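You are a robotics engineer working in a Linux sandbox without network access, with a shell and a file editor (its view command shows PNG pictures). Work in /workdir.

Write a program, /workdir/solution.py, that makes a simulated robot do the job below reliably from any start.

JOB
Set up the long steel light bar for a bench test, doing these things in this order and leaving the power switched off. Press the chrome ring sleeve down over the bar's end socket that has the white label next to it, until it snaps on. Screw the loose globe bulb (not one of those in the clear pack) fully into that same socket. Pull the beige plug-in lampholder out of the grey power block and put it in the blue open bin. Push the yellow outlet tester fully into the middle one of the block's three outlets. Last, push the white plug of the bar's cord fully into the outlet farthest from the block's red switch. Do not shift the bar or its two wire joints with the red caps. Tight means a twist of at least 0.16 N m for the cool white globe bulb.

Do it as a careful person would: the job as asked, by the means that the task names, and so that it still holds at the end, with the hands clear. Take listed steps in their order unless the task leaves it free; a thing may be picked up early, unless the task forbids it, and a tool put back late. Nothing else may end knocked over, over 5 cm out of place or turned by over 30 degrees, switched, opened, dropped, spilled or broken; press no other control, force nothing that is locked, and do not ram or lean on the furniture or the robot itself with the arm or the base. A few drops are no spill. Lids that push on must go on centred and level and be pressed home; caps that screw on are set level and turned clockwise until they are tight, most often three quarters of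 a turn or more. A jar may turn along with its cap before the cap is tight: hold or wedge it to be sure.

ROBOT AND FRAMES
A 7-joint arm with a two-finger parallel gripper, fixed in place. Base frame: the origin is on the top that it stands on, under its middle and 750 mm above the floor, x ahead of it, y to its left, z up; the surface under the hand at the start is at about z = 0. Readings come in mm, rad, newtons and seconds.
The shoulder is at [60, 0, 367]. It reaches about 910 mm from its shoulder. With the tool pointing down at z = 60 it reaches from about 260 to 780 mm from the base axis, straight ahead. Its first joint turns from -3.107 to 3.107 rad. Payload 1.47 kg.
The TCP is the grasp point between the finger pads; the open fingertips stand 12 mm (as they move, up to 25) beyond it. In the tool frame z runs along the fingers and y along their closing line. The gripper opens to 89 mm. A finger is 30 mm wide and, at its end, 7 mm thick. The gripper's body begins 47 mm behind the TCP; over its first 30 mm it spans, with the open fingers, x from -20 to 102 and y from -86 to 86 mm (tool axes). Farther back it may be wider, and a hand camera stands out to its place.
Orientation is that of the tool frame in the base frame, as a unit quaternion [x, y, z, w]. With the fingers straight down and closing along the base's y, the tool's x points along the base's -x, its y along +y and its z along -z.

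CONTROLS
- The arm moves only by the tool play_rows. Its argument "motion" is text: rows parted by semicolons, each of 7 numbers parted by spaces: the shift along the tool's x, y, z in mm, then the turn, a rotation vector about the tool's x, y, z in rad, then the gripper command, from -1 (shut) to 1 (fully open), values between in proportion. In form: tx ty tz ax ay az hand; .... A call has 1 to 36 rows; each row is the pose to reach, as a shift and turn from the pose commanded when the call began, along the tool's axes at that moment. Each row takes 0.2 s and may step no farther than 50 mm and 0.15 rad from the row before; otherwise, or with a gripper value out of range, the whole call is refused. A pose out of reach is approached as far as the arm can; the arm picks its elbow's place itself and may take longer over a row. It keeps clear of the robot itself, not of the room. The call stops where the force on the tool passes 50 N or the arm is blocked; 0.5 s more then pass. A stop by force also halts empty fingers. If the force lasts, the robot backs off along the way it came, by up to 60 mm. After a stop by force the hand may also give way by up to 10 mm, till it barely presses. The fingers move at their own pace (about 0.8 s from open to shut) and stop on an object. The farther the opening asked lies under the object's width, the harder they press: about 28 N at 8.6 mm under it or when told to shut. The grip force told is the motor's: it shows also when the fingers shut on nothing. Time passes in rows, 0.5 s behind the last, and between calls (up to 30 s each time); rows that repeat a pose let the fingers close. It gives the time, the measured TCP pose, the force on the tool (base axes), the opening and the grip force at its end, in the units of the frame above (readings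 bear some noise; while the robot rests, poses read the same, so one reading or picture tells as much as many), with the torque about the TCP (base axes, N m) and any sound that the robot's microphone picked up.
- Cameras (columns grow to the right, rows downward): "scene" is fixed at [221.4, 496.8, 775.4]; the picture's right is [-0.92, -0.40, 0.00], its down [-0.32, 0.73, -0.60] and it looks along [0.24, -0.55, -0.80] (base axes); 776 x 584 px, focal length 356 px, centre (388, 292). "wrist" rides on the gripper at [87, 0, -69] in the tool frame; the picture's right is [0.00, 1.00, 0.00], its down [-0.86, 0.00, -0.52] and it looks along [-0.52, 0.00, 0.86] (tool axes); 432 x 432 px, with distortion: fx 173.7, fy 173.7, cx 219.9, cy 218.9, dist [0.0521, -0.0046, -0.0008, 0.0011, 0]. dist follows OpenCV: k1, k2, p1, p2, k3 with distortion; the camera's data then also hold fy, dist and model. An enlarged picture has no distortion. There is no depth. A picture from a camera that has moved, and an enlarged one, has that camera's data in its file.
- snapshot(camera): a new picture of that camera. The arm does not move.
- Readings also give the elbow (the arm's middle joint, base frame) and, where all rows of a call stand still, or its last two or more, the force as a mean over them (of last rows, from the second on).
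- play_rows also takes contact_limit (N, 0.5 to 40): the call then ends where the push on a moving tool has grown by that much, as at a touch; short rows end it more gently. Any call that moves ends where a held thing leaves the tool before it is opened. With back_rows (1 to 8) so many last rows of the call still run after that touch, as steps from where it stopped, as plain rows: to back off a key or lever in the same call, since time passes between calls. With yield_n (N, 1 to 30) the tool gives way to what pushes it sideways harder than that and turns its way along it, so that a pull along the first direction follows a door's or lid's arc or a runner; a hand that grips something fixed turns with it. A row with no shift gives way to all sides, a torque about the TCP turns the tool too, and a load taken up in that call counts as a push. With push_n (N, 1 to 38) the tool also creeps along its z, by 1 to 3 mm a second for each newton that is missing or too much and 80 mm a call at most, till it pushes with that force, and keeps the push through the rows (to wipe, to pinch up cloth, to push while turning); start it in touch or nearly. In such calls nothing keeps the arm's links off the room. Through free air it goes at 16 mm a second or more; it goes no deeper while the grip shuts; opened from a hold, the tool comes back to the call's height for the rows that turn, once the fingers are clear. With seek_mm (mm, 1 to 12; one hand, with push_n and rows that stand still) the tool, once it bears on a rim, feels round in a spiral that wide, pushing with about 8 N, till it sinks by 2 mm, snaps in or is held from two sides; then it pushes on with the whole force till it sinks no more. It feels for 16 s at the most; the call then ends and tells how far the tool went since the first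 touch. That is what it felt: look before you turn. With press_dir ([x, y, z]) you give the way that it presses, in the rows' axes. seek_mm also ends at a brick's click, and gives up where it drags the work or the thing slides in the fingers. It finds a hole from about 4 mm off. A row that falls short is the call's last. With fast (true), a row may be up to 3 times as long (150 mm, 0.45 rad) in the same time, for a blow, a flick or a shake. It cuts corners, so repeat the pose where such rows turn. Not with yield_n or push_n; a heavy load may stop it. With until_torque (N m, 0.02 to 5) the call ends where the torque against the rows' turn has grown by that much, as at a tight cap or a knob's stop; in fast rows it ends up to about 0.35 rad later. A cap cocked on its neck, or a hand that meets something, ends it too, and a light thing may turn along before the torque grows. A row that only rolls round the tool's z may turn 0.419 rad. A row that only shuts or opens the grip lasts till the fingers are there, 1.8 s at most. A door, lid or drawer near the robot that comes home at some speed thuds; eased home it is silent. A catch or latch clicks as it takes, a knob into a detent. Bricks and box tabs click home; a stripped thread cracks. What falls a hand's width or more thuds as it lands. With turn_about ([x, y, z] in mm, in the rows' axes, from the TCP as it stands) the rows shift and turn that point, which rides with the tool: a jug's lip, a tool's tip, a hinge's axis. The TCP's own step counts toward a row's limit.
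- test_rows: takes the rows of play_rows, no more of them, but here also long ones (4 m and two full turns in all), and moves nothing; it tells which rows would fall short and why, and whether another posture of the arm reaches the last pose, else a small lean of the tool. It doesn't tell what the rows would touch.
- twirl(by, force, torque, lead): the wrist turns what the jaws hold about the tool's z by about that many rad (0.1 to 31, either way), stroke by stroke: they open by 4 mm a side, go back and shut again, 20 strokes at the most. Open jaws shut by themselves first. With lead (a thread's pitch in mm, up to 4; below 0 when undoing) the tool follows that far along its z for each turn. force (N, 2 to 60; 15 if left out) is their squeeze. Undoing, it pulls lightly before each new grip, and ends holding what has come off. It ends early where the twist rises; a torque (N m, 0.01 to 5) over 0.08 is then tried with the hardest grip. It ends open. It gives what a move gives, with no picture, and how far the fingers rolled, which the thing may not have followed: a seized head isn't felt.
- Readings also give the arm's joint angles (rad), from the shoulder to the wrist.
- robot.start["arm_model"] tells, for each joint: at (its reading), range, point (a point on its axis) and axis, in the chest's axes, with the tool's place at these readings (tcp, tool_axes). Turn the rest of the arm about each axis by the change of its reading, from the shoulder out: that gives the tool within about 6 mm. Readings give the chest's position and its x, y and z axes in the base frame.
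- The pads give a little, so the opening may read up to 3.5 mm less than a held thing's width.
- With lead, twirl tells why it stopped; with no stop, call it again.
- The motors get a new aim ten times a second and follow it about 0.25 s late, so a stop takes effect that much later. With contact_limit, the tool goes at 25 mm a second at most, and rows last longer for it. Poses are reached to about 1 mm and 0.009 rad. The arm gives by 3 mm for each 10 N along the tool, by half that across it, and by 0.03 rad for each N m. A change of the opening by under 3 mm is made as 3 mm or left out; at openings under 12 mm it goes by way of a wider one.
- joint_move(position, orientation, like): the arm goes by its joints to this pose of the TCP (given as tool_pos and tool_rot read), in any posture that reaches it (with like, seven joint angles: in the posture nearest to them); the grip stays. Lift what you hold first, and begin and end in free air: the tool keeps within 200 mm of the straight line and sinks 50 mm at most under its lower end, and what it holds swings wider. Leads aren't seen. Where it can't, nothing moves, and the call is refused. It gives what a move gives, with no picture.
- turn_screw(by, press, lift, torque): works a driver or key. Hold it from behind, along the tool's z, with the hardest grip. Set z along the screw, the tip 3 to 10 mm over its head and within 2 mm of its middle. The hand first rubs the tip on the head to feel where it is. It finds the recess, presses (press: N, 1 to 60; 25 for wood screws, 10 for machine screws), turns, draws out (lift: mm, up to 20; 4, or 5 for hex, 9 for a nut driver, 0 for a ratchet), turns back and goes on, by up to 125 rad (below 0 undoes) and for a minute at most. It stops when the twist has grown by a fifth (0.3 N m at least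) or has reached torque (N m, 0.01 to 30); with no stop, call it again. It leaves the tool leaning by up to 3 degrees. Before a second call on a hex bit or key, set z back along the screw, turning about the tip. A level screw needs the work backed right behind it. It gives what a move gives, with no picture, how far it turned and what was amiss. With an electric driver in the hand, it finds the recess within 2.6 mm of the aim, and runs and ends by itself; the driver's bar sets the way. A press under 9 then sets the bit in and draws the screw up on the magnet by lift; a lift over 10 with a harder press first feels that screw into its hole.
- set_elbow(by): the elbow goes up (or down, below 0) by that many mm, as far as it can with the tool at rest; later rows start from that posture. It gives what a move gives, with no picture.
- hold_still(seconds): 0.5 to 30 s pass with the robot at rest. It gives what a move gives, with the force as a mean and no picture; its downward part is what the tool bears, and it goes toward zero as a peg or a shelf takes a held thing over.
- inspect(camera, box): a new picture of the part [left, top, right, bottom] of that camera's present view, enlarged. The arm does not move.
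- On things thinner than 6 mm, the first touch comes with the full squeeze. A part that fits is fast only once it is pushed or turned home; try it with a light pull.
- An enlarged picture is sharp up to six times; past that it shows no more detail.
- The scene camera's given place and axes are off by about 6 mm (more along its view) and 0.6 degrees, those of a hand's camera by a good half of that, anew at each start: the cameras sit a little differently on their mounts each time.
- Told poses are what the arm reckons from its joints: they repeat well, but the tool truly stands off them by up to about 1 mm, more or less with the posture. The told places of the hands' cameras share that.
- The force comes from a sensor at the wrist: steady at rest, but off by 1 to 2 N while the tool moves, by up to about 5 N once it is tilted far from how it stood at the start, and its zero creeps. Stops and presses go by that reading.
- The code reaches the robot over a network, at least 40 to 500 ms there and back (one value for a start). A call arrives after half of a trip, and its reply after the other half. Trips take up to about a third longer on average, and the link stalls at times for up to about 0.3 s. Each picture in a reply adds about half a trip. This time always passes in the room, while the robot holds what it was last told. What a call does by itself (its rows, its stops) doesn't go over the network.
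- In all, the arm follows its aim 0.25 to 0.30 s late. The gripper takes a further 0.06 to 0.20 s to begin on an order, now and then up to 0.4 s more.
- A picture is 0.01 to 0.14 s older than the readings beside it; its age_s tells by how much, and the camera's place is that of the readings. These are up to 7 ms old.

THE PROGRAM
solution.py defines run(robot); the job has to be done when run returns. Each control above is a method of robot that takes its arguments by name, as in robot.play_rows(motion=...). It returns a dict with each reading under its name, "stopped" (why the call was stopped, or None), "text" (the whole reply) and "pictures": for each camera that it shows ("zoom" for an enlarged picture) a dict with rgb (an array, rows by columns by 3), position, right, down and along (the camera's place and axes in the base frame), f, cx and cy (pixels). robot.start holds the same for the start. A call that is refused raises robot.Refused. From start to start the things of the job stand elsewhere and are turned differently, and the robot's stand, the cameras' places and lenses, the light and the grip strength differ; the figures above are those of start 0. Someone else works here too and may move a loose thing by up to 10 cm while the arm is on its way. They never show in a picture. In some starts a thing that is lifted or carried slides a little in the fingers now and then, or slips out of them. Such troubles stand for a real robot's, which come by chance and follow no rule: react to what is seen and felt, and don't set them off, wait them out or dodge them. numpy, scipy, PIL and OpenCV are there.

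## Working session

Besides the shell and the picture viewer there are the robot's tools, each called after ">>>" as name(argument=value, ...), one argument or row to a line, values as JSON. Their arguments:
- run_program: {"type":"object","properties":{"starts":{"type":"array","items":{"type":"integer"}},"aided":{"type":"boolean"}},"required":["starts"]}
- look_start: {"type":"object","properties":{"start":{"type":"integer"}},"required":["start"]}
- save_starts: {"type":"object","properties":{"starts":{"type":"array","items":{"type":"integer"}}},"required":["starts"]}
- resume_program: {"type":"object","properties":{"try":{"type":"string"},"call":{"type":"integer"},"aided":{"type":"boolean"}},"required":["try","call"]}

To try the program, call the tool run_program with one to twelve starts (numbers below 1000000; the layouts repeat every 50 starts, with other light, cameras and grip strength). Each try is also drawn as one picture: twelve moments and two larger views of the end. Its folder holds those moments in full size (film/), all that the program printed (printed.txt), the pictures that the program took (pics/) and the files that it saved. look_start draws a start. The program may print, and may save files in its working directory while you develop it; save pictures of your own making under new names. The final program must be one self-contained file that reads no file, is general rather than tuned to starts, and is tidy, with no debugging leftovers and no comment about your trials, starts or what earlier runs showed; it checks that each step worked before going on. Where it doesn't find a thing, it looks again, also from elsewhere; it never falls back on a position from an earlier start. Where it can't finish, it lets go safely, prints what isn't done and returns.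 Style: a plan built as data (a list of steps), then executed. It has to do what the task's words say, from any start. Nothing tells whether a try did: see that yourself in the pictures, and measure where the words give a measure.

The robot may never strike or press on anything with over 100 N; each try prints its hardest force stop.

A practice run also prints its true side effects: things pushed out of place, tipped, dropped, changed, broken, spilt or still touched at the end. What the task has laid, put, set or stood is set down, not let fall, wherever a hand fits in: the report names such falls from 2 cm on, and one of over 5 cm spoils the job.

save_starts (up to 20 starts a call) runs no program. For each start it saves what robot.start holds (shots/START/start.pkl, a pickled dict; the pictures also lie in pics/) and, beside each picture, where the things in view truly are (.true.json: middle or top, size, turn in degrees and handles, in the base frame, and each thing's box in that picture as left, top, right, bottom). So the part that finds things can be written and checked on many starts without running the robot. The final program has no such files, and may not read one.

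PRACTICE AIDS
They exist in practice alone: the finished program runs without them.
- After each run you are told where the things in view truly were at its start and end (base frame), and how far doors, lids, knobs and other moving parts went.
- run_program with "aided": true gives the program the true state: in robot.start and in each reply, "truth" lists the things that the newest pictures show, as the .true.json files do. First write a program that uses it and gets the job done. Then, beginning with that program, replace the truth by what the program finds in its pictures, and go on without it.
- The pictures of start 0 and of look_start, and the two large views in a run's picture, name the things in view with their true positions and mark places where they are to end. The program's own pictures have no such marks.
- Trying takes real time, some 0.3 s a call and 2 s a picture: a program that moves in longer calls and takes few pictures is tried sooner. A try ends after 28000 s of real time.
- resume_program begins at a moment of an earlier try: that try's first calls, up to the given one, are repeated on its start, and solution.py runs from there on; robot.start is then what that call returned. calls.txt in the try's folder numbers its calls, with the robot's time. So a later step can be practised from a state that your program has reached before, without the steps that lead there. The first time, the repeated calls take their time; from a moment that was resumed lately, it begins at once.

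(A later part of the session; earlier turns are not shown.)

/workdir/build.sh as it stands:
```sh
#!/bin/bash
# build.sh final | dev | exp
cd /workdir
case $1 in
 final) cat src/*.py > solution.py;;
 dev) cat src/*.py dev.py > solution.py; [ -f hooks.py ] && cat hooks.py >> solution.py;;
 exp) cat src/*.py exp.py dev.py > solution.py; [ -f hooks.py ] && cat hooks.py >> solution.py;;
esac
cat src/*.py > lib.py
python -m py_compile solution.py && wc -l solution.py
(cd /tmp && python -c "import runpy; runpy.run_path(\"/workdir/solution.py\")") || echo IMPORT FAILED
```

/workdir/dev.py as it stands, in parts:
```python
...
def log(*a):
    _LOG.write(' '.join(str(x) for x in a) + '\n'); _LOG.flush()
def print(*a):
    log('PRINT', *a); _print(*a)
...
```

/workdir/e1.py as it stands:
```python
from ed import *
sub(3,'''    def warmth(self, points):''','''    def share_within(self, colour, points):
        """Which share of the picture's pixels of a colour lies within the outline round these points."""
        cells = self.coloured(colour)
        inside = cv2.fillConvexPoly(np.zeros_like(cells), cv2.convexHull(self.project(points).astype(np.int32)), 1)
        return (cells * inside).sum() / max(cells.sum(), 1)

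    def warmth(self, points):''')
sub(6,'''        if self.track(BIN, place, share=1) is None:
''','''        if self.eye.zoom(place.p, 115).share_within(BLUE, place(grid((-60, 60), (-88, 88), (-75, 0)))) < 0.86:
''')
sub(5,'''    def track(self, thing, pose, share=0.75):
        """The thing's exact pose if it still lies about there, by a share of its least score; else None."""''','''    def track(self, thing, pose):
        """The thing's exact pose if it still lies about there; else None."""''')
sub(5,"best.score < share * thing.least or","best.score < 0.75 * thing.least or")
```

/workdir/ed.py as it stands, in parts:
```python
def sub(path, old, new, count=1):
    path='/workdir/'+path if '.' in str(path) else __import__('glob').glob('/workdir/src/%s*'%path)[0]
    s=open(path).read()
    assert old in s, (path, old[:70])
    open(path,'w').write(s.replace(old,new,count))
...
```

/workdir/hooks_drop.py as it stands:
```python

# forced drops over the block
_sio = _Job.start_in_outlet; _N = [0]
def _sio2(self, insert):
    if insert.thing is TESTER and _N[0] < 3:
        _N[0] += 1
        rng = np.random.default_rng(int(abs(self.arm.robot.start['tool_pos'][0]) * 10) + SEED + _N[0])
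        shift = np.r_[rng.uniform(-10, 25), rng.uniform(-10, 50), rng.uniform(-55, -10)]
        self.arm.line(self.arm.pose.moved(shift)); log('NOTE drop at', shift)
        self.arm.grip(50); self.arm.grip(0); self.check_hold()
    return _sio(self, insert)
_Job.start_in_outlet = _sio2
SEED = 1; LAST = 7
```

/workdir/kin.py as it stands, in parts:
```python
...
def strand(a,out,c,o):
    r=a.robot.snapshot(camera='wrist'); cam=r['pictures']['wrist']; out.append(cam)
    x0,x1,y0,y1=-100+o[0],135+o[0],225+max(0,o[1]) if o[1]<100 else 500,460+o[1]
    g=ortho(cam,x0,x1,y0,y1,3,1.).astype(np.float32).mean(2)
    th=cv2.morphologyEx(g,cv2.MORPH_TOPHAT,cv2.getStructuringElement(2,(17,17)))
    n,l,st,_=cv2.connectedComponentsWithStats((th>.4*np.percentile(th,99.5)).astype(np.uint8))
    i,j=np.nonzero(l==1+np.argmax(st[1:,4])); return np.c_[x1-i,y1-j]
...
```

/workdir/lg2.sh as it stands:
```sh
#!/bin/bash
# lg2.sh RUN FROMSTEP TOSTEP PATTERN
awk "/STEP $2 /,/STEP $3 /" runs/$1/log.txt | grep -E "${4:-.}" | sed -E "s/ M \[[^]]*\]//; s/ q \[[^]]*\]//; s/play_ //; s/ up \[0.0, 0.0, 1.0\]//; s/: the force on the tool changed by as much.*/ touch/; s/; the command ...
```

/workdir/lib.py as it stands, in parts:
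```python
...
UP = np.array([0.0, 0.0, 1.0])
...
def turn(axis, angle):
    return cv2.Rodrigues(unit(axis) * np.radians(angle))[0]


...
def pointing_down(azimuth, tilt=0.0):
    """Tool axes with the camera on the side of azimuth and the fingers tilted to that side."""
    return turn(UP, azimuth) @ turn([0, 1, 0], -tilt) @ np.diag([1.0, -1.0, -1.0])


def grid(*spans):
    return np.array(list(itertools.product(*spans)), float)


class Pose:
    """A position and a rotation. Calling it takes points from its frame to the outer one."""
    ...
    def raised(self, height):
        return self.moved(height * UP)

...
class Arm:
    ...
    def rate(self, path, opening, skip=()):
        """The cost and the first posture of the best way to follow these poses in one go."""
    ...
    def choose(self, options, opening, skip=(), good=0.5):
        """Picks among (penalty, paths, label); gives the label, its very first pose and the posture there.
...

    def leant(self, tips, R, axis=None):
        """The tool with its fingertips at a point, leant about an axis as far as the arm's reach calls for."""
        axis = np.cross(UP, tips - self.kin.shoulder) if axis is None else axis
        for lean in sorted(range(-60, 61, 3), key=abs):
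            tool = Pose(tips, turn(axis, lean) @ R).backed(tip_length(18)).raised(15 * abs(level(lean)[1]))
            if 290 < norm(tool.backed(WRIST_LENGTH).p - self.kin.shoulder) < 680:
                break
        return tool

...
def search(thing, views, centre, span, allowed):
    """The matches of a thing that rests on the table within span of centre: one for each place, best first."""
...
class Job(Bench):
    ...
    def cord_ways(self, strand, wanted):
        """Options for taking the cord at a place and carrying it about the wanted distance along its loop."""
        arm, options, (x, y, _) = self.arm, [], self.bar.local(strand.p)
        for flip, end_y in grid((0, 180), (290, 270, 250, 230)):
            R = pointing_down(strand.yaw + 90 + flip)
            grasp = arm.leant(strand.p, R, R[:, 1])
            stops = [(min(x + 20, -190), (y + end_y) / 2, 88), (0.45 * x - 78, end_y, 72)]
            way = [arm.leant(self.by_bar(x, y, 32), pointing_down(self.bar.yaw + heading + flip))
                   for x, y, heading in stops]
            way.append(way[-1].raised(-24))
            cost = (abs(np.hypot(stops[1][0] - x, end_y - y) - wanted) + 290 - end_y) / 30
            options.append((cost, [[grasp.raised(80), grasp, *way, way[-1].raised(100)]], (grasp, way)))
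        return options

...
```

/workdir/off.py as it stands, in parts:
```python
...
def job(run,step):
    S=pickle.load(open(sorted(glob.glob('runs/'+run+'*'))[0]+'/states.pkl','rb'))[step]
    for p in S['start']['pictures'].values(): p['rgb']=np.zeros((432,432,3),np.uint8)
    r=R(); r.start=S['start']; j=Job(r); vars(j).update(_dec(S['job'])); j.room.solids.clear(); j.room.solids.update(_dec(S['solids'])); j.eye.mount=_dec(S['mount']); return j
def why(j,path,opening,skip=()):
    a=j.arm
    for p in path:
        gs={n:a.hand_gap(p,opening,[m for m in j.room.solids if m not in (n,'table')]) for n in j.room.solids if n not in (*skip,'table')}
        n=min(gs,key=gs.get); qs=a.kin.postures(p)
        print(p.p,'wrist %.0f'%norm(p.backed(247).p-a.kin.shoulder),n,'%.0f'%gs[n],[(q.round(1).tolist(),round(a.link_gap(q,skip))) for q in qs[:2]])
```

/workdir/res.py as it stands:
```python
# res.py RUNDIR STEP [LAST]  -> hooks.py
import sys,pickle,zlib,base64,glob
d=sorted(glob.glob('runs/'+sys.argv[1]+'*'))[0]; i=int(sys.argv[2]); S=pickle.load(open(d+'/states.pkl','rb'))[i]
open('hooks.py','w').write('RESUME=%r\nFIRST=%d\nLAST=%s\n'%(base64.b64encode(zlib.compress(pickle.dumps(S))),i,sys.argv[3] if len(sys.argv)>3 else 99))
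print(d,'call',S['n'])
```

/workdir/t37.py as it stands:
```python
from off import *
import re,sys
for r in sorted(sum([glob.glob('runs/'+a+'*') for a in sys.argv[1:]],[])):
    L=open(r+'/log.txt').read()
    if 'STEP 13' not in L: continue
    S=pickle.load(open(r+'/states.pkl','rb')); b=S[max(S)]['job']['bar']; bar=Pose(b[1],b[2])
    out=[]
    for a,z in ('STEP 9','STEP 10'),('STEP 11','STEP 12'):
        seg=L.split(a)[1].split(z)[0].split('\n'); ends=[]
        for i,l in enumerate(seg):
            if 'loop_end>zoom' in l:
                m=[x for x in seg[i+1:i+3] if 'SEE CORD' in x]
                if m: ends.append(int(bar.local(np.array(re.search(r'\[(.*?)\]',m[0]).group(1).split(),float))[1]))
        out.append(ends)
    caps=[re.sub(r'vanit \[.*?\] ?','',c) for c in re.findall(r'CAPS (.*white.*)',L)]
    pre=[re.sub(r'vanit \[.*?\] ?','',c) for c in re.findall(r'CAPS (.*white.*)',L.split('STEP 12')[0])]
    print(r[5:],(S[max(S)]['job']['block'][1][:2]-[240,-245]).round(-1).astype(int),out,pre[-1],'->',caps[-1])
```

View /workdir/v/s.png

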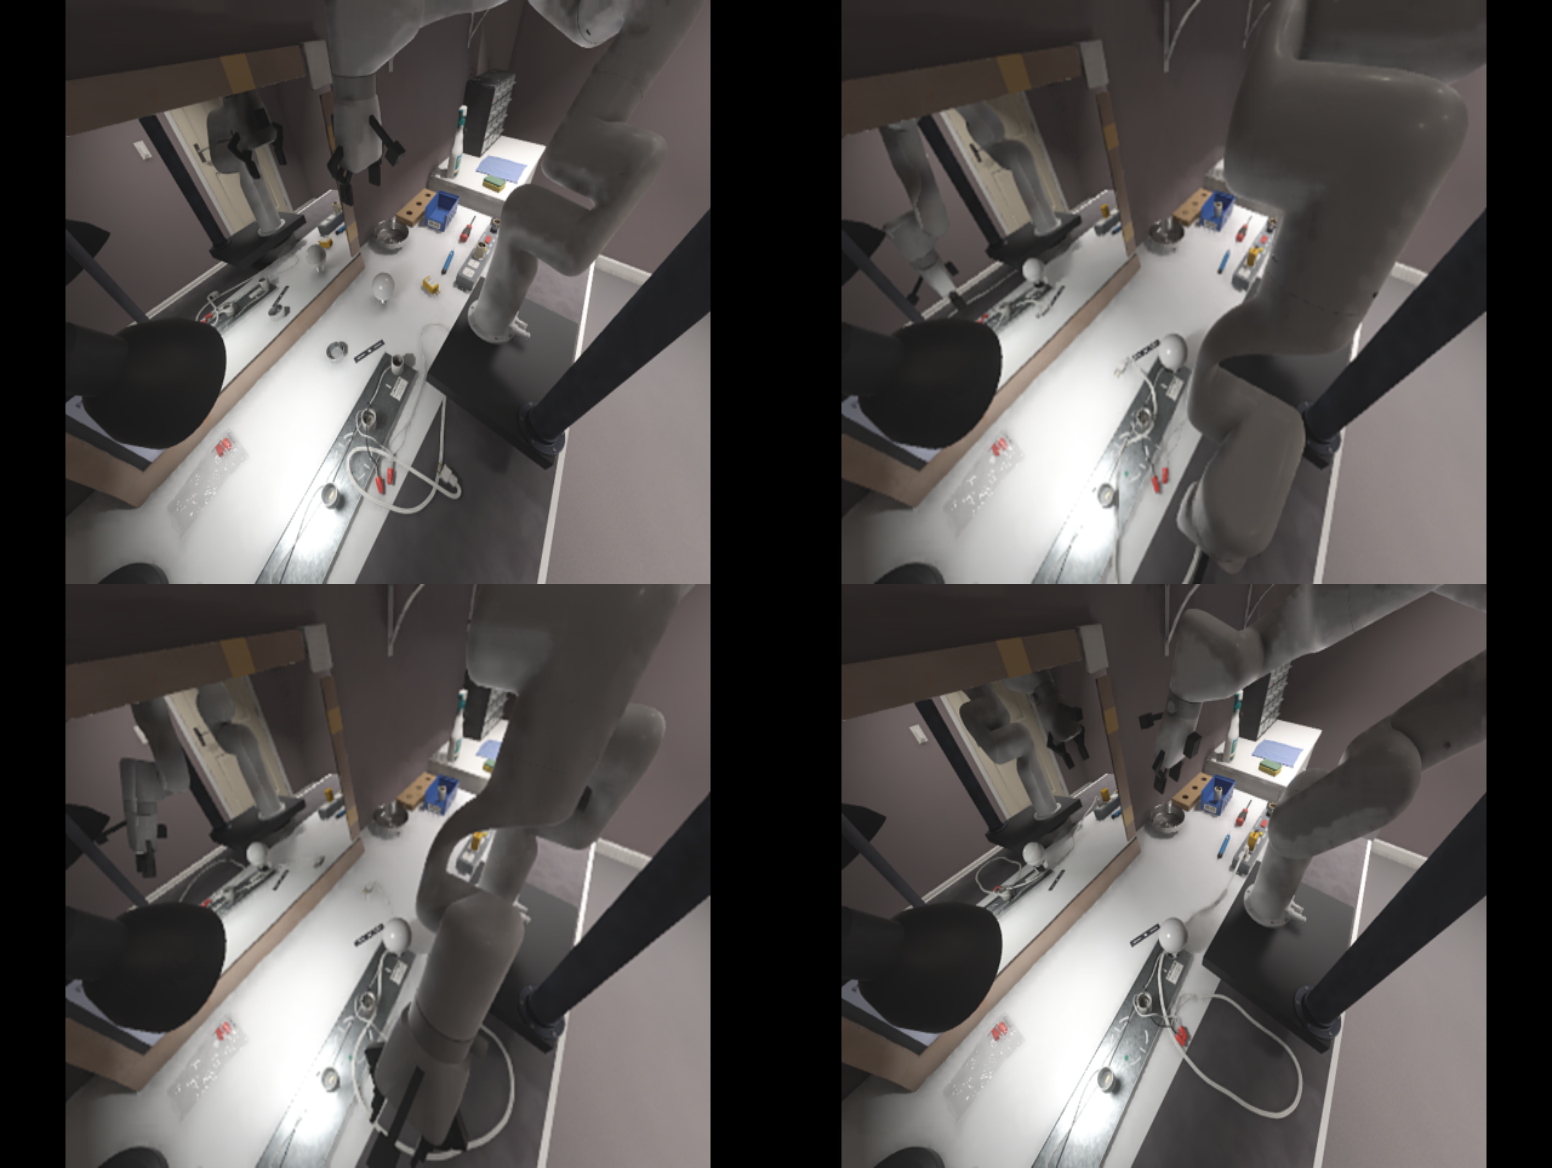

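```bash
cd /workdir && cat ed.py && grep -n "leant" src/* && python - <<'E'
from ed import *
sub(2,'''    def leant(self, tips, R, axis=None):
        """The tool with its fingertips at a point, leant about an axis as far as the arm's reach calls for."""
        axis = np.cross(UP, tips - self.kin.shoulder) if axis is None else axis
        for lean in sorted(range(-60, 61, 3), key=abs):
''','''    def leant(self, tips, R, axis=None, wanted=0):
        """The tool with its fingertips at a point, leant about an axis as wanted, or as the arm's reach calls for."""
        axis = np.cross(UP, tips - self.kin.shoulder) if axis is None else axis
        for lean in sorted(range(-60, 61, 3), key=lambda lean: abs(lean - wanted)):
''')
sub(6,'''        for flip, end_y in grid((0, 180), (290, 270, 250, 230)):
            R = pointing_down(strand.yaw + 90 + flip)
            grasp = arm.leant(strand.p, R, R[:, 1])
            stops = [(min(x + 20, -190), (y + end_y) / 2, 88), (0.45 * x - 78, end_y, 72)]
''','''        for flip, lean, end_y in grid((0, 180), (0, 18, -18, 33, -33), (290, 270, 250, 230)):
            R = pointing_down(strand.yaw + 90 + flip)
            grasp = arm.leant(strand.p, R, R[:, 1], lean)
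            stops = [(min(max(x + 20, 0.5 * x - 115), -190), (y + end_y) / 2, 88), (0.45 * x - 78, end_y, 72)]
''')
sub(6,'''+ 290 - end_y) / 30
''','''+ 290 - end_y) / 30 + abs(lean) / 12
''')
E
./build.sh dev; cat > t40.py <<'E'
from off import *
j=job('077_start76',11)
a=j.arm
opts=[]
for p,yaw in [((-102.8,254.6),28),((-112.5,278.6),17),((-115.4,303.4),0),((-112.2,329),-18),((-100.9,355.5),-28)]:
    s=Pose((*p,0),turn(UP,yaw))
    o=j.cord_ways(s,208); opts+=o
    print(p,[(i//20,(0,18,-18,33,-33)[i//4%5],i%4,round(c,1),round(r,1)) for i,(c,paths,_) in enumerate(o) if (r:=a.rate(paths[0],36)[0])<99 and i%4==0])
t=time.time(); (g,w),_,q=a.choose(opts,36); print(time.time()-t); why(j,[g.raised(80),g,*w],36)
E
OMP_NUM_THREADS=1 python t40.py | cut -c1-190
```

```text
def sub(path, old, new, count=1):
    path='/workdir/'+path if '.' in str(path) else __import__('glob').glob('/workdir/src/%s*'%path)[0]
    s=open(path).read()
    assert old in s, (path, old[:70])
    open(path,'w').write(s.replace(old,new,count))
def between(path, a, b, new):
    path='/workdir/'+path if '.' in str(path) else __import__('glob').glob('/workdir/src/%s*'%path)[0]
    s=open(path).read(); i=s.index(a); j=s.index(b,i) if b else len(s)
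    open(path,'w').write(s[:i]+new+s[j:])
src/2_arm.py:213:    def leant(self, tips, R, axis=None):
src/2_arm.py:214:        """The tool with its fingertips at a point, leant about an axis as far as the arm's reach calls for."""
src/6_job.py:428:            tools = [self.arm.leant(self.by_bar(x, y + aside, 33), pointing_down(self.bar.yaw + heading))
src/6_job.py:478:            grasp = arm.leant(strand.p, R, R[:, 1])
src/6_job.py:480:            way = [arm.leant(self.by_bar(x, y, 32), pointing_down(self.bar.yaw + heading + flip))
2028 solution.py
(-102.8, 254.6) [(0, -33, 0, np.float64(3.3), np.float64(9.3))]
(-112.5, 278.6) [(0, -18, 0, np.float64(1.6), np.float64(8.7)), (0, -33, 0, np.float64(2.9), np.float64(8.8))]
(-115.4, 303.4) [(0, -33, 0, np.float64(3.6), np.float64(1.4)), (1, 33, 0, np.float64(3.6), np.float64(3.2))]
(-112.2, 329) [(0, -18, 0, np.float64(3.1), np.float64(1.3)), (0, -33, 0, np.float64(4.3), np.float64(1.2)), (1, 18, 0, np.float64(3.1), np.float64(2.7)), (1, 33, 0, np.float64(4.3), np.floa
(-100.9, 355.5) [(0, -18, 0, np.float64(3.9), np.float64(0.3)), (0, -33, 0, np.float64(5.1), np.float64(0.7)), (1, 18, 0, np.float64(3.9), np.float64(1.8)), (1, 33, 0, np.float64(5.1), np.fl
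1.0197112560272217
[-109.81  336.35  108.41] wrist 435 stand 89 [([1.9, 0.3, 0.0, 2.4, 0.3, 0.7, 0.5], 7)]
[-109.81  336.35   28.41] wrist 447 column 60 [([1.9, 0.5, 0.1, 2.3, 0.3, 0.5, 0.4], 8)]
[-71.94 396.63  57.  ] wrist 423 column 93 [([1.9, 0.4, 0.0, 2.4, -0.0, 0.3, 0.2], 19), ([2.1, 0.8, -0.4, 1.8, -2.7, -0.6, 3.0], -18)]
[-26.29 464.89  57.  ] wrist 477 column 93 [([1.8, 0.5, 0.0, 2.2, -0.0, 0.4, 0.4], 46), ([2.1, 1.0, -0.6, 1.6, -2.5, -0.8, 3.0], 11)]
[-26.29 464.89  33.  ] wrist 481 column 69 [([1.8, 0.6, 0.0, 2.2, -0.0, 0.3, 0.4], 47), ([2.1, 1.0, -0.5, 1.5, -2.5, -0.8, 3.0], 18)]
```

```bash
cd /workdir && python res.py 077_start76 11 && ./build.sh dev && for s in 58 76; do echo == $s; W=175 ./lg2.sh 077_start$s 3 4 "press_sleeve>(nudge|line |sink_into>touch)|PRINT|HELD|pick>grip"; done
```

```text
runs/077_start76 call 484
2031 solution.py
== 58
#53 press_sleeve>fetch>pick>grip t76 [447.8 325.2 142.7] F [ 0.1 -0.3 0.1] w 66.0 
#59 press_sleeve>fetch>pick>grip t84 [447.4 325.7 32.6] F [ 0. -0.3 0.4] w 50.2 
 HELD sleeve world error of new held [0.3 0.2 0.1] tilt 0 
#70 press_sleeve>sink_into>touch_down>line t98 [280.3 252.8 55.3] F [-0.1 -0.4 0.9] w 50.2 ["stopped in row 15 touch
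#71 press_sleeve>line t99 [279.7 252.2 71.4] F [ 0. -0.1 0.1] w 50.2 
#72 press_sleeve>nudge t100 [281.2 253.4 41. ] F [-0.6 -2.6 15.4] w 50.2 
#73 press_sleeve>line t101 [280.3 252.5 41.2] F [0.9 1.2 0.9] w 50.2 
PRINT While trying to press the sleeve onto the labelled socket: the sleeve did not snap on.
#95 press_sleeve>fetch>pick>grip t132 [439.8 -37. 143.2] F [ 0. -0.2 0. ] w 65.7 
#101 press_sleeve>fetch>pick>grip t139 [440.2 -36.9 32.6] F [0.2 0. 0.3] w 50.2 
 HELD sleeve world error of new held [0.1 0.5 0. ] tilt 0 
#110 press_sleeve>sink_into>touch_down>line t155 [279.9 251.9 55.4] F [-0.3 -0.2 0.6] w 50.2 ["stopped in row 15 touch
#111 press_sleeve>line t156 [279.7 251.6 105.6] F [ 0.2 -0.1 0.1] w 50.2 
#112 press_sleeve>nudge t157 [280.7 252.2 37.6] F [-2. -3.6 18.3] w 49.5 
#113 press_sleeve>line t158 [280.1 251.7 38. ] F [ 1.5 -0.2 0.9] w 49.5 
PRINT While trying to press the sleeve onto the labelled socket: the sleeve did not snap on.
#131 press_sleeve>fetch>pick>grip t189 [440.8 -34.6 142.4] F [ 0.1 -0.2 0.1] w 65.7 
#137 press_sleeve>fetch>pick>grip t197 [440.5 -35. 33.8] F [ 0. -0.2 0.4] w 49.2 
 HELD sleeve world error of new held [ 0.1 0.3 -0.1] tilt 0 
#147 press_sleeve>sink_into>touch_down>line t214 [279.8 251.9 56.4] F [-0.1 -0.2 0.4] w 49.2 ["stopped in row 16 touch
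#148 press_sleeve>line t216 [279.6 251.2 106. ] F [ 0.1 -0.1 -0.2] w 49.2 
#149 press_sleeve>nudge t217 [281.4 252.6 38. ] F [-0.3 -0.5 12.3] w 48.8 
#150 press_sleeve>line t218 [280.6 251.3 38. ] F [0.7 1.6 0.8] w 48.8 
PRINT While trying to press the sleeve onto the labelled socket: the sleeve did not snap on.
#170 press_sleeve>fetch>pick>grip t249 [436.9 -36.6 143.6] F [0. 0. 0.1] w 66.0 
#176 press_sleeve>fetch>pick>grip t255 [436.3 -36.9 33.3] F [ 0. -0.2 0.4] w 50.2 
 HELD sleeve world error of new held [-0.8 -0. 0.3] tilt 0 
#188 press_sleeve>sink_into>touch_down>line t272 [279.7 251. 55.8] F [ 0.2 -0.2 0.1] w 50.2 ["stopped in row 15 touch
#189 press_sleeve>line t273 [279.8 251.1 106.2] F [ 0. -0.1 0. ] w 50.2 
#190 press_sleeve>nudge t274 [281.2 250.6 37.7] F [-1.4 -4.2 19. ] w 49.5 ['heard: snap']
#191 press_sleeve>line t275 [280.6 250.5 37.8] F [1.8 0.1 0.7] w 49.5 
== 76
#48 press_sleeve>fetch>pick>grip t77 [397.8 276. 143. ] F [ 0. 0.1 -0.1] w 65.9 
#54 press_sleeve>fetch>pick>grip t84 [397.4 275.9 33. ] F [0. 0. 0.3] w 49.9 
 HELD sleeve world error of new held [-0.4 0.2 -0.2] tilt 0 
#65 press_sleeve>sink_into>touch_down>line t98 [229.6 202.7 55.7] F [ 0. 0.2 -0.1] w 49.9 ["stopped in row 15 touch
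#66 press_sleeve>line t100 [229.4 202.3 71.3] F [-0.1 0.1 -0.2] w 49.9 
#67 press_sleeve>nudge t100 [230.2 203.6 39.7] F [-0.8 -1.6 19. ] w 49.9 
#68 press_sleeve>line t101 [229.6 203.1 39.8] F [0.4 0.6 0.6] w 49.9 
PRINT While trying to press the sleeve onto the labelled socket: the sleeve did not snap on.
#92 press_sleeve>fetch>pick>grip t140 [391. -84.9 142.9] F [ 0.1 0.1 -0.1] w 65.6 
#98 press_sleeve>fetch>pick>grip t147 [390.4 -84.7 32.7] F [ 0. 0.3 -0.2] w 49.9 
 HELD sleeve world error of new held [ 0.1 -0.3 -0.1] tilt 0 
#108 press_sleeve>sink_into>touch_down>line t163 [229.2 203.5 55.5] F [0. 0.3 1.4] w 49.9 ["stopped in row 16 touch
#109 press_sleeve>line t165 [229.3 202.7 105.5] F [ 0.4 0.4 -0.2] w 49.9 
#110 press_sleeve>nudge t166 [231.1 204.9 36.7] F [-0.9 -2.1 18.3] w 49.6 
#111 press_sleeve>line t167 [230.2 203.8 36.8] F [ 0.9 1.7 -0.4] w 49.6 
PRINT While trying to press the sleeve onto the labelled socket: the sleeve did not snap on.
#131 press_sleeve>fetch>pick>grip t199 [390.8 -85.2 142.7] F [-0.2 0.5 -0.1] w 66.6 
#136 press_sleeve>fetch>pick>grip t205 [390.1 -85.9 33.6] F [0. 0.2 0.2] w 49.6 
 HELD sleeve world error of new held [-0.1 -0.1 0.7] tilt 0 
#145 press_sleeve>sink_into>touch_down>line t220 [229.7 203.2 56.3] F [ 0. 0.3 -0.1] w 49.6 ["stopped in row 15 touch
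#146 press_sleeve>line t222 [229.5 202.3 105.5] F [-0.2 0.5 -0.4] w 49.6 
#147 press_sleeve>nudge t223 [230.8 204.6 38.3] F [-1.8 -1.5 19.1] w 49.6 ['heard: snap']
#148 press_sleeve>line t224 [230.5 203.6 38.3] F [0.2 2. 0.4] w 49.6 
```

>>> resume_program(
  try="077_start76",
  call=484,
  aided=true,
)

```text
start 76: the program ran to its end; ended at 960 s after 136 calls; force stops 0; side effects: none; picture: runs/078_start76/film.png
truly, at the start (base frame, mm): fourth lampholder middle [229.0, 203.0, 17.0], turned to 0.0 degrees (shut -2.0, open 2.0); plug-in lampholder middle [190.0, -295.0, 53.0], turned -90.0 degrees; parts bin top [433.0, -462.0, 4.0], turned -175.0 degrees; outlet tester middle [278.0, -91.0, 14.0], turned -107.0 degrees; middle bench outlet middle [190.0, -245.0, 31.0], turned -90.0 degrees; extension cord plug middle [21.0, 320.0, 8.0], turned -91.0 degrees; left bench outlet middle [190.0, -195.0, 31.0], turned -90.0 degrees; packed mirror middle [573.0, 357.0, 280.0], turned -90.0 degrees; cool white globe bulb middle [390.0, 50.0, 50.0], turned -90.0 degrees; mounting crossbar middle [325.0, 209.0, 1.0], turned -111.0 degrees; chrome socket sleeve middle [397.0, 277.0, 11.0], turned -90.0 degrees
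truly, at the end (base frame, mm): plug-in lampholder middle [435.0, -466.0, 33.0], turned -25.0 degrees; parts bin top [433.0, -462.0, 4.0], turned -175.0 degrees; outlet tester middle [187.0, -245.0, 59.0], turned -90.0 degrees; middle bench outlet middle [190.0, -245.0, 31.0], turned -90.0 degrees; extension cord plug middle [191.0, -195.0, 49.0], turned -91.0 degrees; left bench outlet middle [190.0, -195.0, 31.0], turned -90.0 degrees; cool white globe bulb middle [231.0, 203.0, 66.0], turned -80.0 degrees; battery cap middle [275.0, -177.0, 10.0], turned 99.0 degrees; mounting crossbar middle [325.0, 209.0, 1.0], turned -111.0 degrees; chrome socket sleeve middle [231.0, 203.0, 33.0], turned -61.0 degrees; parts dish middle [540.0, -205.0, 21.0], turned -90.0 degrees; insulation offcut middle [552.0, -215.0, 16.0], turned 108.0 degrees; voltage pen middle [285.0, -250.0, 9.0], turned 99.0 degrees; packed mirror middle [573.0, 357.0, 280.0], turned -90.0 degrees
truly, parts that move: fourth lampholder turns from -2 (shut) to 2 (open) degrees: 0 at the start, 0 to 0.2 on the way, 0.1 at the end; third lampholder turns from -2 (shut) to 2 (open) degrees: 0 at the start, 0 to 0 on the way, -0 at the end; desk lamp shade turns from 0 (shut) to 30 (open) degrees: -0 at the start, -0 to -0 on the way, -0 at the end; voltage pen button slides from 0 (shut) to 2 (open) mm: -0 at the start, -0 to -0 on the way, -0 at the end; power block switch turns from -12 (shut) to 12 (open) degrees: -12 at the start, -12 to -12 on the way, -12 at the end; dimmer knob turns from -135 (shut) to 135 (open) degrees: 135 at the start, 135 to 135 on the way, 135 at the end; glass cleaner trigger turns from 0 (shut) to 20 (open) degrees: -0 at the start, -0 to -0 on the way, -0 at the end;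 second lampholder turns from -2 (shut) to 2 (open) degrees: -0 at the start, -0 to -0 on the way, -0 at the end
The job is done.
```

```bash
cd /workdir && W=140 ./lg2.sh 078_start76 11 14 "loop_end|PRINT|CAPS|carry_cord>(grip|line)|STEP|slow" | uniq | head -60; python t37.py 078; grep -h "press_sleeve>nudge" runs/07[4-7]*/log.txt | sed -E 's/ M \[[^]]*\]//; s/ q \[[^]]*\]//; s/.*nudge//' | wc -l
```

```text
STEP 11 pay out more cord after call 484
#485 pay_out>loop_end>look_at>grip t762 [421.4 92.8 137.3] F [-0.5 0.6 0. ] w 60.2 
#486 joint pay_out>loop_end>look_at>go>approach>travel t764 [373.6 263. 142.3] F [-1.1 0.5 0.1] w 60.2 
#487 joint pay_out>loop_end>look_at>go>approach>travel t766 [242.3 400.5 155.2] F [-1.1 0.6 0.4] w 60.2 
#488 joint pay_out>loop_end>look_at>go>approach>travel t767 [ 50.6 465. 175.9] F [-1. 0.1 0.1] w 60.2 
#489 pic 0 pay_out>loop_end>zoom
 CAPS vanit [0, 1]
#496 pay_out>carry_cord>grip t777 [-55. 336.1 105.1] F [-0.8 0.3 -0.2] w 35.8 
#497 pay_out>carry_cord>line t778 [-55.2 336.4 40.1] F [-0.9 0.5 0. ] w 35.8 
#498 pay_out>carry_cord>line t781 [-55.2 336.2 24.6] F [-0.7 0.5 0.4] w 35.8 ["stopped in row 10 touch
#500 pay_out>carry_cord>grip t784 [-55.2 336.1 25.6] F [-0.9 0.4 0. ] w 4.8 
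#501 pay_out>carry_cord>line t785 [-54.7 335.4 45. ] F [-1. 0.6 -0.2] w 4.8 
#502 pay_out>carry_cord>line t787 [-42.2 399.8 56.2] F [-0.8 0.6 -0.1] w 4.8 
#503 pay_out>carry_cord>line t789 [ -0.1 467.4 57.2] F [-0.9 0.2 -0.2] w 4.8 
#504 pay_out>carry_cord>line t790 [ -0.5 467.7 32.9] F [-0.8 0.3 0.1] w 4.8 
#505 pay_out>carry_cord>grip t791 [ -0.7 467.3 33. ] F [-0.6 0.6 -0.1] w 35.8 
#506 pay_out>carry_cord>line t793 [ 0.2 466.5 133.4] F [-0.7 0.8 -0.3] w 35.8 
#507 pay_out>loop_end>look_at>grip t794 [ 0.2 466.8 133.3] F [-0.8 0.4 -0.2] w 60.2 
#508 joint pay_out>loop_end>look_at>go>approach>travel t796 [ 21.8 474.4 145. ] F [-0.6 0.6 0.1] w 60.2 
#509 joint pay_out>loop_end>look_at>go>approach>travel t797 [ 51.2 466.7 175.9] F [-0.7 0.6 -0.3] w 60.2 
#510 pic 2 pay_out>loop_end>zoom
 CAPS vanit [0, 1]
#514 pay_out>carry_cord>grip t804 [-110.5 336.9 108.7] F [-0.6 0.7 -0.1] w 35.8 
#515 pay_out>carry_cord>line t805 [-111. 336.5 43.2] F [-0.8 0.6 -0.2] w 35.8 
#516 pay_out>carry_cord>line t808 [-110.9 336.8 28. ] F [-0.6 0.4 0.7] w 35.8 ["stopped in row 10 touch
#518 pay_out>carry_cord>grip t810 [-111. 336.7 28.8] F [-0.7 0.3 -0.4] w 4.5 
#519 pay_out>carry_cord>line t811 [-110.5 336.4 48.7] F [-0.5 0.3 0. ] w 4.5 
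#520 pay_out>carry_cord>line t813 [-72.1 396.7 57. ] F [-0.8 0.1 0.1] w 4.5 
#521 pay_out>carry_cord>line t815 [-25.9 464.7 56.3] F [-1.1 0.3 0.1] w 4.5 
#522 pay_out>carry_cord>line t816 [-26.2 464.7 32.7] F [-0.8 0.6 0.3] w 4.5 
#523 pay_out>carry_cord>grip t818 [-26. 464.5 32.7] F [-0.6 0.7 0.1] w 36.5 
#524 pay_out>carry_cord>line t820 [-25.5 463.9 132.3] F [-0.6 0.4 0.1] w 36.5 
#525 pay_out>loop_end>look_at>grip t821 [-25.4 464.2 132.2] F [-0.8 0.7 0. ] w 60.5 
#526 joint pay_out>loop_end>look_at>go>approach>travel t822 [ 15.1 475.1 144.6] F [-0.5 0.3 0.1] w 60.5 
#527 joint pay_out>loop_end>look_at>go>approach>travel t824 [ 50.7 466.1 176.1] F [-1. 0.2 -0.4] w 60.5 
#528 pic 4 pay_out>loop_end>zoom
#534 pay_out>carry_cord>grip t833 [-23.4 289.7 104.8] F [-0.6 0.4 0.1] w 36.5 
#535 pay_out>carry_cord>line t835 [-23.5 289.8 40.2] F [-0.7 0.1 0.1] w 36.5 
#536 pay_out>carry_cord>line t837 [-23.1 290. 24.7] F [-0.9 0.5 0.5] w 36.5 ["stopped in row 10 touch
#538 pay_out>carry_cord>grip t840 [-23.4 289.2 24.8] F [-0.9 0.2 0.2] w 4.8 
#539 pay_out>carry_cord>line t841 [-23.6 288.7 45. ] F [-0.6 0.6 0. ] w 4.8 
#540 pay_out>carry_cord>line t845 [-14. 376.7 56.2] F [-1. 0.1 0. ] w 4.8 
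#541 pay_out>carry_cord>line t847 [ 10.5 468. 55.5] F [-0.7 0.3 0.2] w 4.8 
#542 pay_out>carry_cord>line t848 [ 9.7 467.6 32.1] F [-0.7 0.3 0.1] w 4.8 
#543 pay_out>carry_cord>grip t849 [ 9.7 467.5 32.1] F [-0.9 0.5 0.1] w 35.5 
#544 pay_out>carry_cord>line t851 [ 8.5 466.4 131.5] F [-0.9 0.5 0.1] w 35.5 
#545 pay_out>loop_end>look_at>grip t852 [ 9. 466.3 131.3] F [-0.7 0.6 0.1] w 59.5 
#546 joint pay_out>loop_end>look_at>go>approach>travel t854 [ 37.9 472.7 140.8] F [-0.8 0.1 0.2] w 59.5 
#547 joint pay_out>loop_end>look_at>go>approach>travel t855 [ 51. 466.1 176.1] F [-0.6 0.5 -0.2] w 59.5 
#548 pic 6 pay_out>loop_end>zoom
STEP 12 push the plug into the outlet farthest from the switch after call 548
 CAPS black [-3, -10] white [-1, 2]
STEP 13 take the hand away after call 616
PRINT The job is done.
43Traceback (most recent call last):
  File "/workdir/t37.py", line 9, in <module>
    seg=L.split(a)[1].split(z)[0].split('\n'); ends=[]
        ~~~~~~~~~~^^^
IndexError: list index out of range
```

```bash
cd /workdir && cat > t42.py <<'E'
import glob,re,sys
for d in sorted(glob.glob('runs/07[2-7]*')):
    try: L=open(d+'/log.txt').read().split('\n')
    except: continue
    out=[]
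    for i,l in enumerate(L):
        if 'press_sleeve>nudge' in l:
            z=lambda s: float(re.search(r' t\d+ \[([^]]*)\]',s).group(1).split()[2])
            F=re.search(r'F \[([^]]*)\]',l).group(1).split()
            q=eval(re.search(r'q (\[[^]]*\])',l).group(1))
            out.append('%s%d:%.0f/%.0fN%s'%('S' if 'snap' in l else '-',round(z(L[i-1])-z(L[i-2])),z(l),float(F[2]),'!' if 'stopped' in l else ''))
    if out: print(d[5:],*out)
E
python t42.py
```

```text
073_start11 S16:41/16N
073_start12 S17:53/3N!
073_start15 -16:40/16N S50:38/16N
073_start26 S16:41/16N
074_start17 S16:45/16N
074_start18 S16:43/17N
074_start19 S16:41/17N
074_start21 S16:41/16N
074_start24 S16:41/17N
074_start31 S16:41/14N
074_start33 S15:41/19N
074_start4 S16:46/18N
075_start18 S16:41/18N
075_start21 S17:46/16N
075_start4 S16:46/18N
075_start57 S16:41/17N
075_start59 S15:41/14N
075_start66 S16:40/18N
075_start75 S16:40/16N
075_start80 S15:42/16N
076_start21 -16:42/15N S49:37/17N
076_start52 S17:45/17N
076_start55 S16:41/18N
076_start64 S16:42/19N
076_start66 S16:50/6N!
076_start70 -16:41/18N S50:38/18N
076_start74 -16:41/15N S50:38/18N
076_start81 S16:50/0N!
077_start53 -16:40/15N S50:42/-0N!
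077_start58 -16:41/15N -50:38/18N -50:38/12N S50:38/19N
077_start61 S16:41/17N
077_start62 S15:46/19N
077_start70 -16:42/15N S49:37/16N
077_start73 S16:43/18N
077_start76 -16:40/19N -50:37/18N S49:38/19N
077_start78 -16:41/18N S50:38/17N
```

```bash
cd /workdir && cp -r src src_v2 && grep -n "SLEEVE\b" src/4_things* src/3_eye* | head; grep -n "RIM_HEIGHT =" src/*; grep -n -A12 "def pointing_down" src/1_*; grep -n -B2 -A22 "def press_sleeve" src_v1/* | cut -c1-170 | head -70; grep -il "rim" exp*.py hooks_drop.py e1.py 2>/dev/null; grep -l "press_sleeve>press\|press_sleeve>.*press " runs/*/log.txt | tr '\n' ' '
```

```text
src/4_things.py:68:SLEEVE = Thing("sleeve", Outline([ring((0, 0, 0), 24.2, 40), ring((0, 0, -21), 24, 14)], 25),
src/4_things.py:12:RIM_HEIGHT = 41.5
68:def pointing_down(azimuth, tilt=0.0):
69-    """Tool axes with the camera on the side of azimuth and the fingers tilted to that side."""
70-    return turn(UP, azimuth) @ turn([0, 1, 0], -tilt) @ np.diag([1.0, -1.0, -1.0])
71-
72-
73-def grid(*spans):
74-    return np.array(list(itertools.product(*spans)), float)
75-
76-
77-class Pose:
78-    """A position and a rotation. Calling it takes points from its frame to the outer one."""
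79-
80-    def __init__(self, p=(0, 0, 0), R=np.eye(3)):
src_v1/6_job.py-112-        raise Trouble(f"the {thing.name} could not be taken")
src_v1/6_job.py-113-
src_v1/6_job.py:114:    def press_sleeve(self):
src_v1/6_job.py-115-        arm = self.arm
src_v1/6_job.py-116-        socket = self.find_socket()
src_v1/6_job.py-117-        self.fetch(SLEEVE, SLEEVE_HOLDS, socket)
src_v1/6_job.py-118-        seat = self.carry([(0, pose) for pose in turned(Pose(socket + 2.5 * UP))], skip=["sockets", "bar"])
src_v1/6_job.py-119-        self.line_up(seat, 26)
src_v1/6_job.py-120-        arm.listen()
src_v1/6_job.py-121-        if self.touch_down(seat, force=3) > 6:
src_v1/6_job.py-122-            raise Trouble("the sleeve caught on the socket's rim")
src_v1/6_job.py-123-        # The snap takes more force than the fingers can keep up, so the push is a brisk one.
src_v1/6_job.py-124-        run_up, follow = (50, 24) if self.blows else (16, 20)
src_v1/6_job.py-125-        self.blows += 1
src_v1/6_job.py-126-        if not arm.heard("snap"):
src_v1/6_job.py-127-            arm.line(arm.pose.raised(run_up), stride=10)
src_v1/6_job.py-128-            self.check_hold()
src_v1/6_job.py-129-            arm.nudge(-(run_up + follow) * UP, fast=run_up + follow > 50)
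src_v1/6_job.py-130-        if not arm.heard("snap"):
src_v1/6_job.py-131-            raise Trouble("the sleeve did not snap on")
src_v1/6_job.py-132-        self.let_go()
src_v1/6_job.py-133-        self.note(SLEEVE, seat)
src_v1/6_job.py-134-
src_v1/6_job.py-135-    def set_bulb(self):
src_v1/6_job.py-136-        socket = self.find_socket()
```

```bash
cd /workdir && ls runs | sed 's/_start.*//' | uniq | head -40 | tr '\n' ' '; for d in runs/00[4-9]* runs/01*; do f=$d/printed.txt; [ -f $f ] && grep -qi "snap" $f && echo "$d $(grep -i -m2 snap $f | cut -c1-150 | tr '\n' '|')"; done | head -20; python sp.py 077_start58 'press_sleeve>(line_up|find_socket)' 4 400 raw
```

```text
002 004 005 006 007 008 009 010 011 012 013 014 015 016 017 018 019 020 021 022 023 024 025 026 027 028 029 030 031 032 033 034 035 036 037 038 039 040 041 042 runs/010_start1 steps 59.2/-0 57.9/0 57.0/0 55.8/0 54.9/1 54.8/3 54.8/3 54.8/6 54.6/9 53.7/10heard: snap 53.7/13 53.7/16 52.9/17 52.0/17 51.2/18 50.3/18 49.7/18 48.7/|
```

View /workdir/v/s.png

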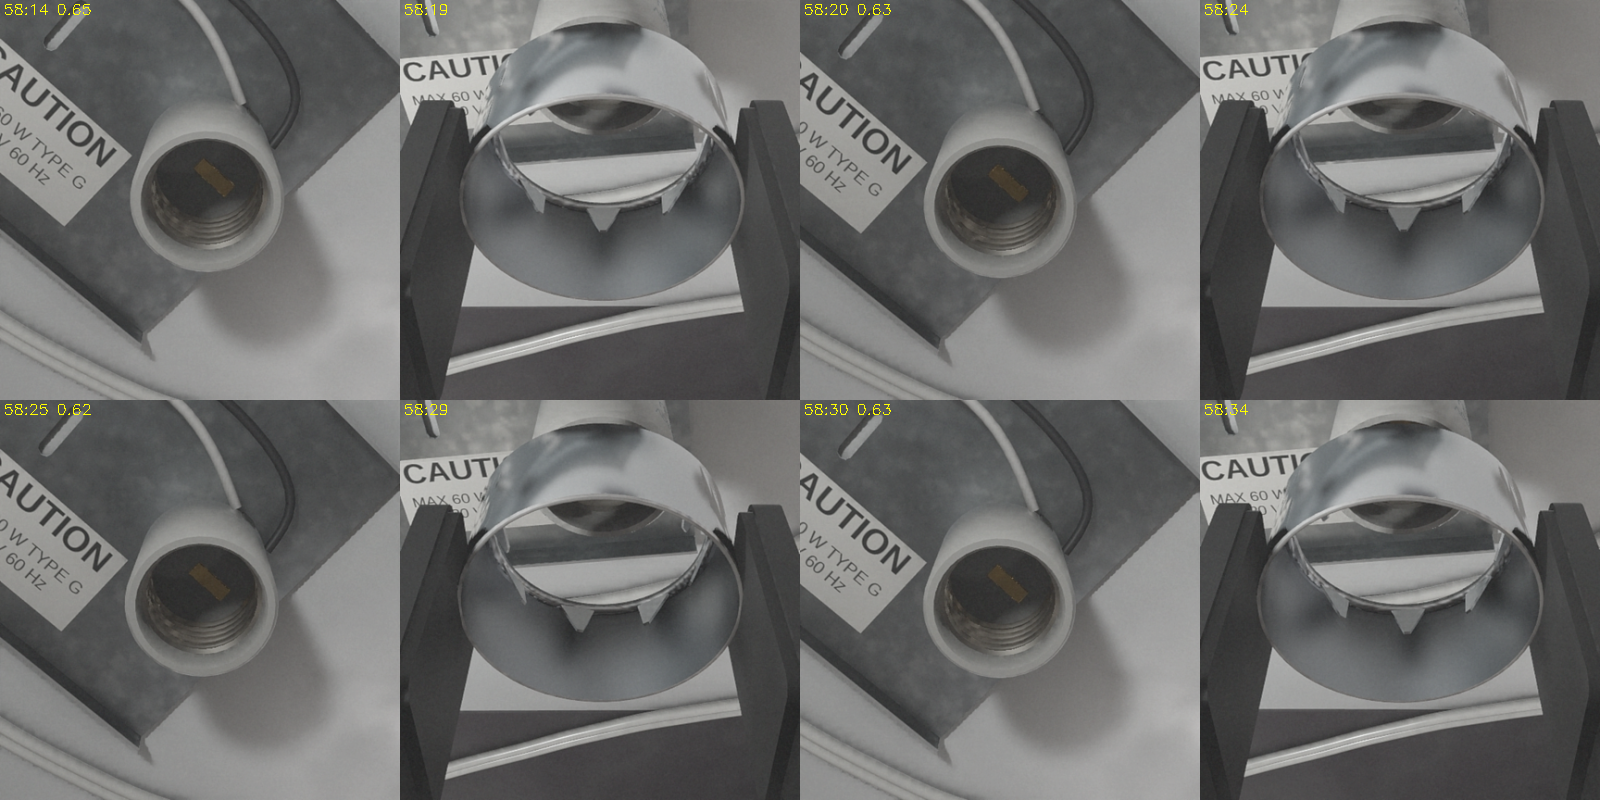

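```bash
cd /workdir && for d in $(ls -d runs/00[89]* runs/01* runs/02* | awk -F_ '!s[$1]++'); do echo "$d: $(grep -n -i "sleeve" $d/solution.py | grep -i "press\|rim\|push\|tip" | head -3 | cut -c1-140 | tr '\n' '|')"; done; cut -c1-400 runs/010_start1/printed.txt | head -20
```

```text
runs/008_start0: 
runs/009_start0: 
runs/010_start0: 
runs/011_start0: 
runs/012_start100: 
runs/013_start0: 
runs/014_start0: 
runs/015_start0: 
runs/016_start0: 
runs/017_start50: 
runs/018_start50: 
runs/019_start50: 
runs/020_start50: 
runs/021_start50: 
runs/022_start50: 
runs/023_start50: 
runs/024_start50: 
runs/025_start50: 
runs/026_start50: 
runs/027_start1: 
runs/028_start1: 
runs/029_start1: 
goto t 3.8 [447.4 277.  149.8] F [-0.2, -0.4, 0.1] M [0.06, -0.02, 0.0] w 88.9 0.0 q [ 0.61  0.3   0.01  2.22 -0.01  0.62  0.1 ] 
   wanted [447.5 277.  150. ] [ 0.62  0.31 -0.    2.22 -0.    0.62  0.1 ] rot err 0.0033
grip t 5.3 [447.4 277.1 150. ] F [-0.1, -0.3, 0.0] M [0.04, -0.01, 0.0] w 69.9 0.0 q [ 0.61  0.3   0.01  2.22 -0.01  0.62  0.1 ] ['mean force: [-0.14, -0.35, 0.03]']
move t 6.8 [447.  276.7  31.5] F [0.2, -0.2, 0.3] M [0.03, 0.04, 0.0] w 69.9 0.1 q [ 0.61  0.62  0.01  2.19 -0.02  0.34  0.11] 
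grip t 8.9 [447.4 276.7  32.3] F [0.2, -0.3, 0.4] M [0.04, 0.03, 0.0] w 49.8 28.0 q [ 0.61  0.62  0.01  2.19 -0.02  0.34  0.11] ['mean force: [0.21, -0.31, 0.29]']
move t 10.0 [446. 277. 119.] F [-0.3, -0.3, -0.2] M [0.03, -0.02, 0.02] w 49.8 27.6 q [ 0.6   0.38  0.02  2.23 -0.02  0.54  0.11] 
   off by 1.8 0.003
goto t 11.7 [278.6 203.3 109.9] F [-0.1, -0.4, -0.1] M [0.06, -0.02, 0.0] w 49.8 28.1 q [ 0.67 -0.02  0.08  2.86  0.    0.3   0.23] 
   wanted [279. 203. 110.] [ 0.75 -0.02 -0.    2.86 -0.    0.3   0.22] rot err 0.0040
move t 12.6 [279.3 202.9  79.9] F [-0.2, -0.6, 0.2] M [0.08, -0.02, 0.0] w 49.8 28.1 q [ 0.67  0.12  0.07  2.85 -0.06  0.17  0.27] 
move t 14.2 [279.1 202.9  60.2] F [-0.2, 0.0, 0.0] M [0.01, -0.05, 0.0] w 49.8 28.3 q [ 0.74  0.22  0.    2.84 -0.01  0.08  0.23] 
steps 59.2/-0 57.9/0 57.0/0 55.8/0 54.9/1 54.8/3 54.8/3 54.8/6 54.6/9 53.7/10heard: snap 53.7/13 53.7/16 52.9/17 52.0/17 51.2/18 50.3/18 49.7/18 48.7/18 47.9/19 47.2/19 45.8/20 45.8/20 43.6/18 43.6/20 42.4/20 
TRUTH {'name': 'chrome socket sleeve', 'centre': [279.0, 203.0, 33.0], 'yaw': -90.0, 'tilt': 0, 'foot_top_z': [22.0, 44.0]}
grip t 39.8 [280.2 203.8  42.4] F [0.1, -0.8, 0.1] M [0.11, 0.01, 0.0] w 60.4 0.1 q [ 0.75  0.31 -0.01  2.81 -0.02  0.01  0.23] ['mean force: [-0.01, -0.64, 0.21]']
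TRUTH {'name': 'chrome socket sleeve', 'centre': [279.0, 203.0, 33.0], 'yaw': -90.0, 'tilt': 0, 'foot_top_z': [22.0, 44.0]}
```

```bash
cd /workdir && cut -c1-330 runs/010_start0/printed.txt | tail -5; echo; cut -c1-260 runs/011_start0/printed.txt | tail -14; ls -d runs/01[1-4]*; tail -22 runs/011_start0/solution.py | cut -c1-200; grep -n -i -A14 "def .*sleeve" runs/013_start0/solution.py | cut -c1-200 | head -40
```

```text
move t 13.3 [279.8 203.6  60.4] F [-0.7, -0.7, -0.2] M [-0.06, -0.05, 0.01] w 49.5 27.8 q [ 0.74  0.22  0.    2.83 -0.01  0.09  0.23] 
steps 59.2/-0 58.2/-0 57.2/0 56.1/-0 56.2/0 55.2/1 54.7/10 54.2/16 53.3/6 52.0/24 50.8/15 49.4/23 48.4/13 47.6/2 46.7/0 45.5/22 44.5/21 43.6/10 42.3/23 41.8/1 40.9/13 40.1/18 39.7/1 38.9/19 38.5/8 
TRUTH {'name': 'chrome socket sleeve', 'centre': [278.0, 203.0, 34.0], 'yaw': -93.0, 'tilt': 0, 'foot_top_z': [23.0, 45.0]}
grip t 39.1 [279.7 204.   39.4] F [-0.2, 0.0, -0.2] M [0.0, -0.01, 0.0] w 60.1 0.0 q [ 0.74  0.33  0.    2.81 -0.01  0.01  0.23] ['mean force: [-0.24, 0.2, 0.49]']
TRUTH {'name': 'chrome socket sleeve', 'centre': [278.0, 203.0, 17.0], 'yaw': -92.0, 'tilt': 7, 'foot_top_z': [1.0, 32.0]}

runs/011_start0
runs/012_start100
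runs/012_start3
runs/012_start5
runs/012_start50
runs/012_start51
runs/013_start0
runs/014_start0
    S=np.array([279,203,0.])+o; 
    R=T(0,30); N='chrome socket sleeve'
    a.goto(o+[447.5,277,150],R)
    a.grip(70)
    a.move(o+[447.5,277,32])
    a.grip(0)
    a.move(o+[447.5,277,120])
    a.goto(S+[0,0,110],R)
    a.move(S+[0,0,80]); z=58
    for dx,dy in [(0,0),(-1,0),(0,-1),(-1,-1),(1,0),(0,1),(-2,0),(0,-2),(-1,1)]:
        a.move(S+[dx,dy,z+1],R,step=5,tag=None); a.move(S+[dx,dy,z],R,step=5,tag=None)
        s='%s %s: '%((dx,dy),a.p-S); z0=None
        for k in range(14):
            r=a.take(robot.play_rows(motion='0 0 1 0 0 0 -1;0 0 1 0 0 0 -1;0 0 1 0 0 0 -1'))
            F=r['contact_force']
            s+='%.1f/%s '%(a.p[2],F)
            if F[2]>2 and z0 is None: z0=a.p[2]
            if 'snap' in r['text']: print(s,'SNAP'); return
            if F[2]>19 or z0 and a.p[2]<z0-2: break
        print(s, r['moment'])
        z=a.p[2]+3
        a.take(robot.play_rows(motion='0 0 -5 0 0 0 -1;0 0 -10 0 0 0 -1'))
```

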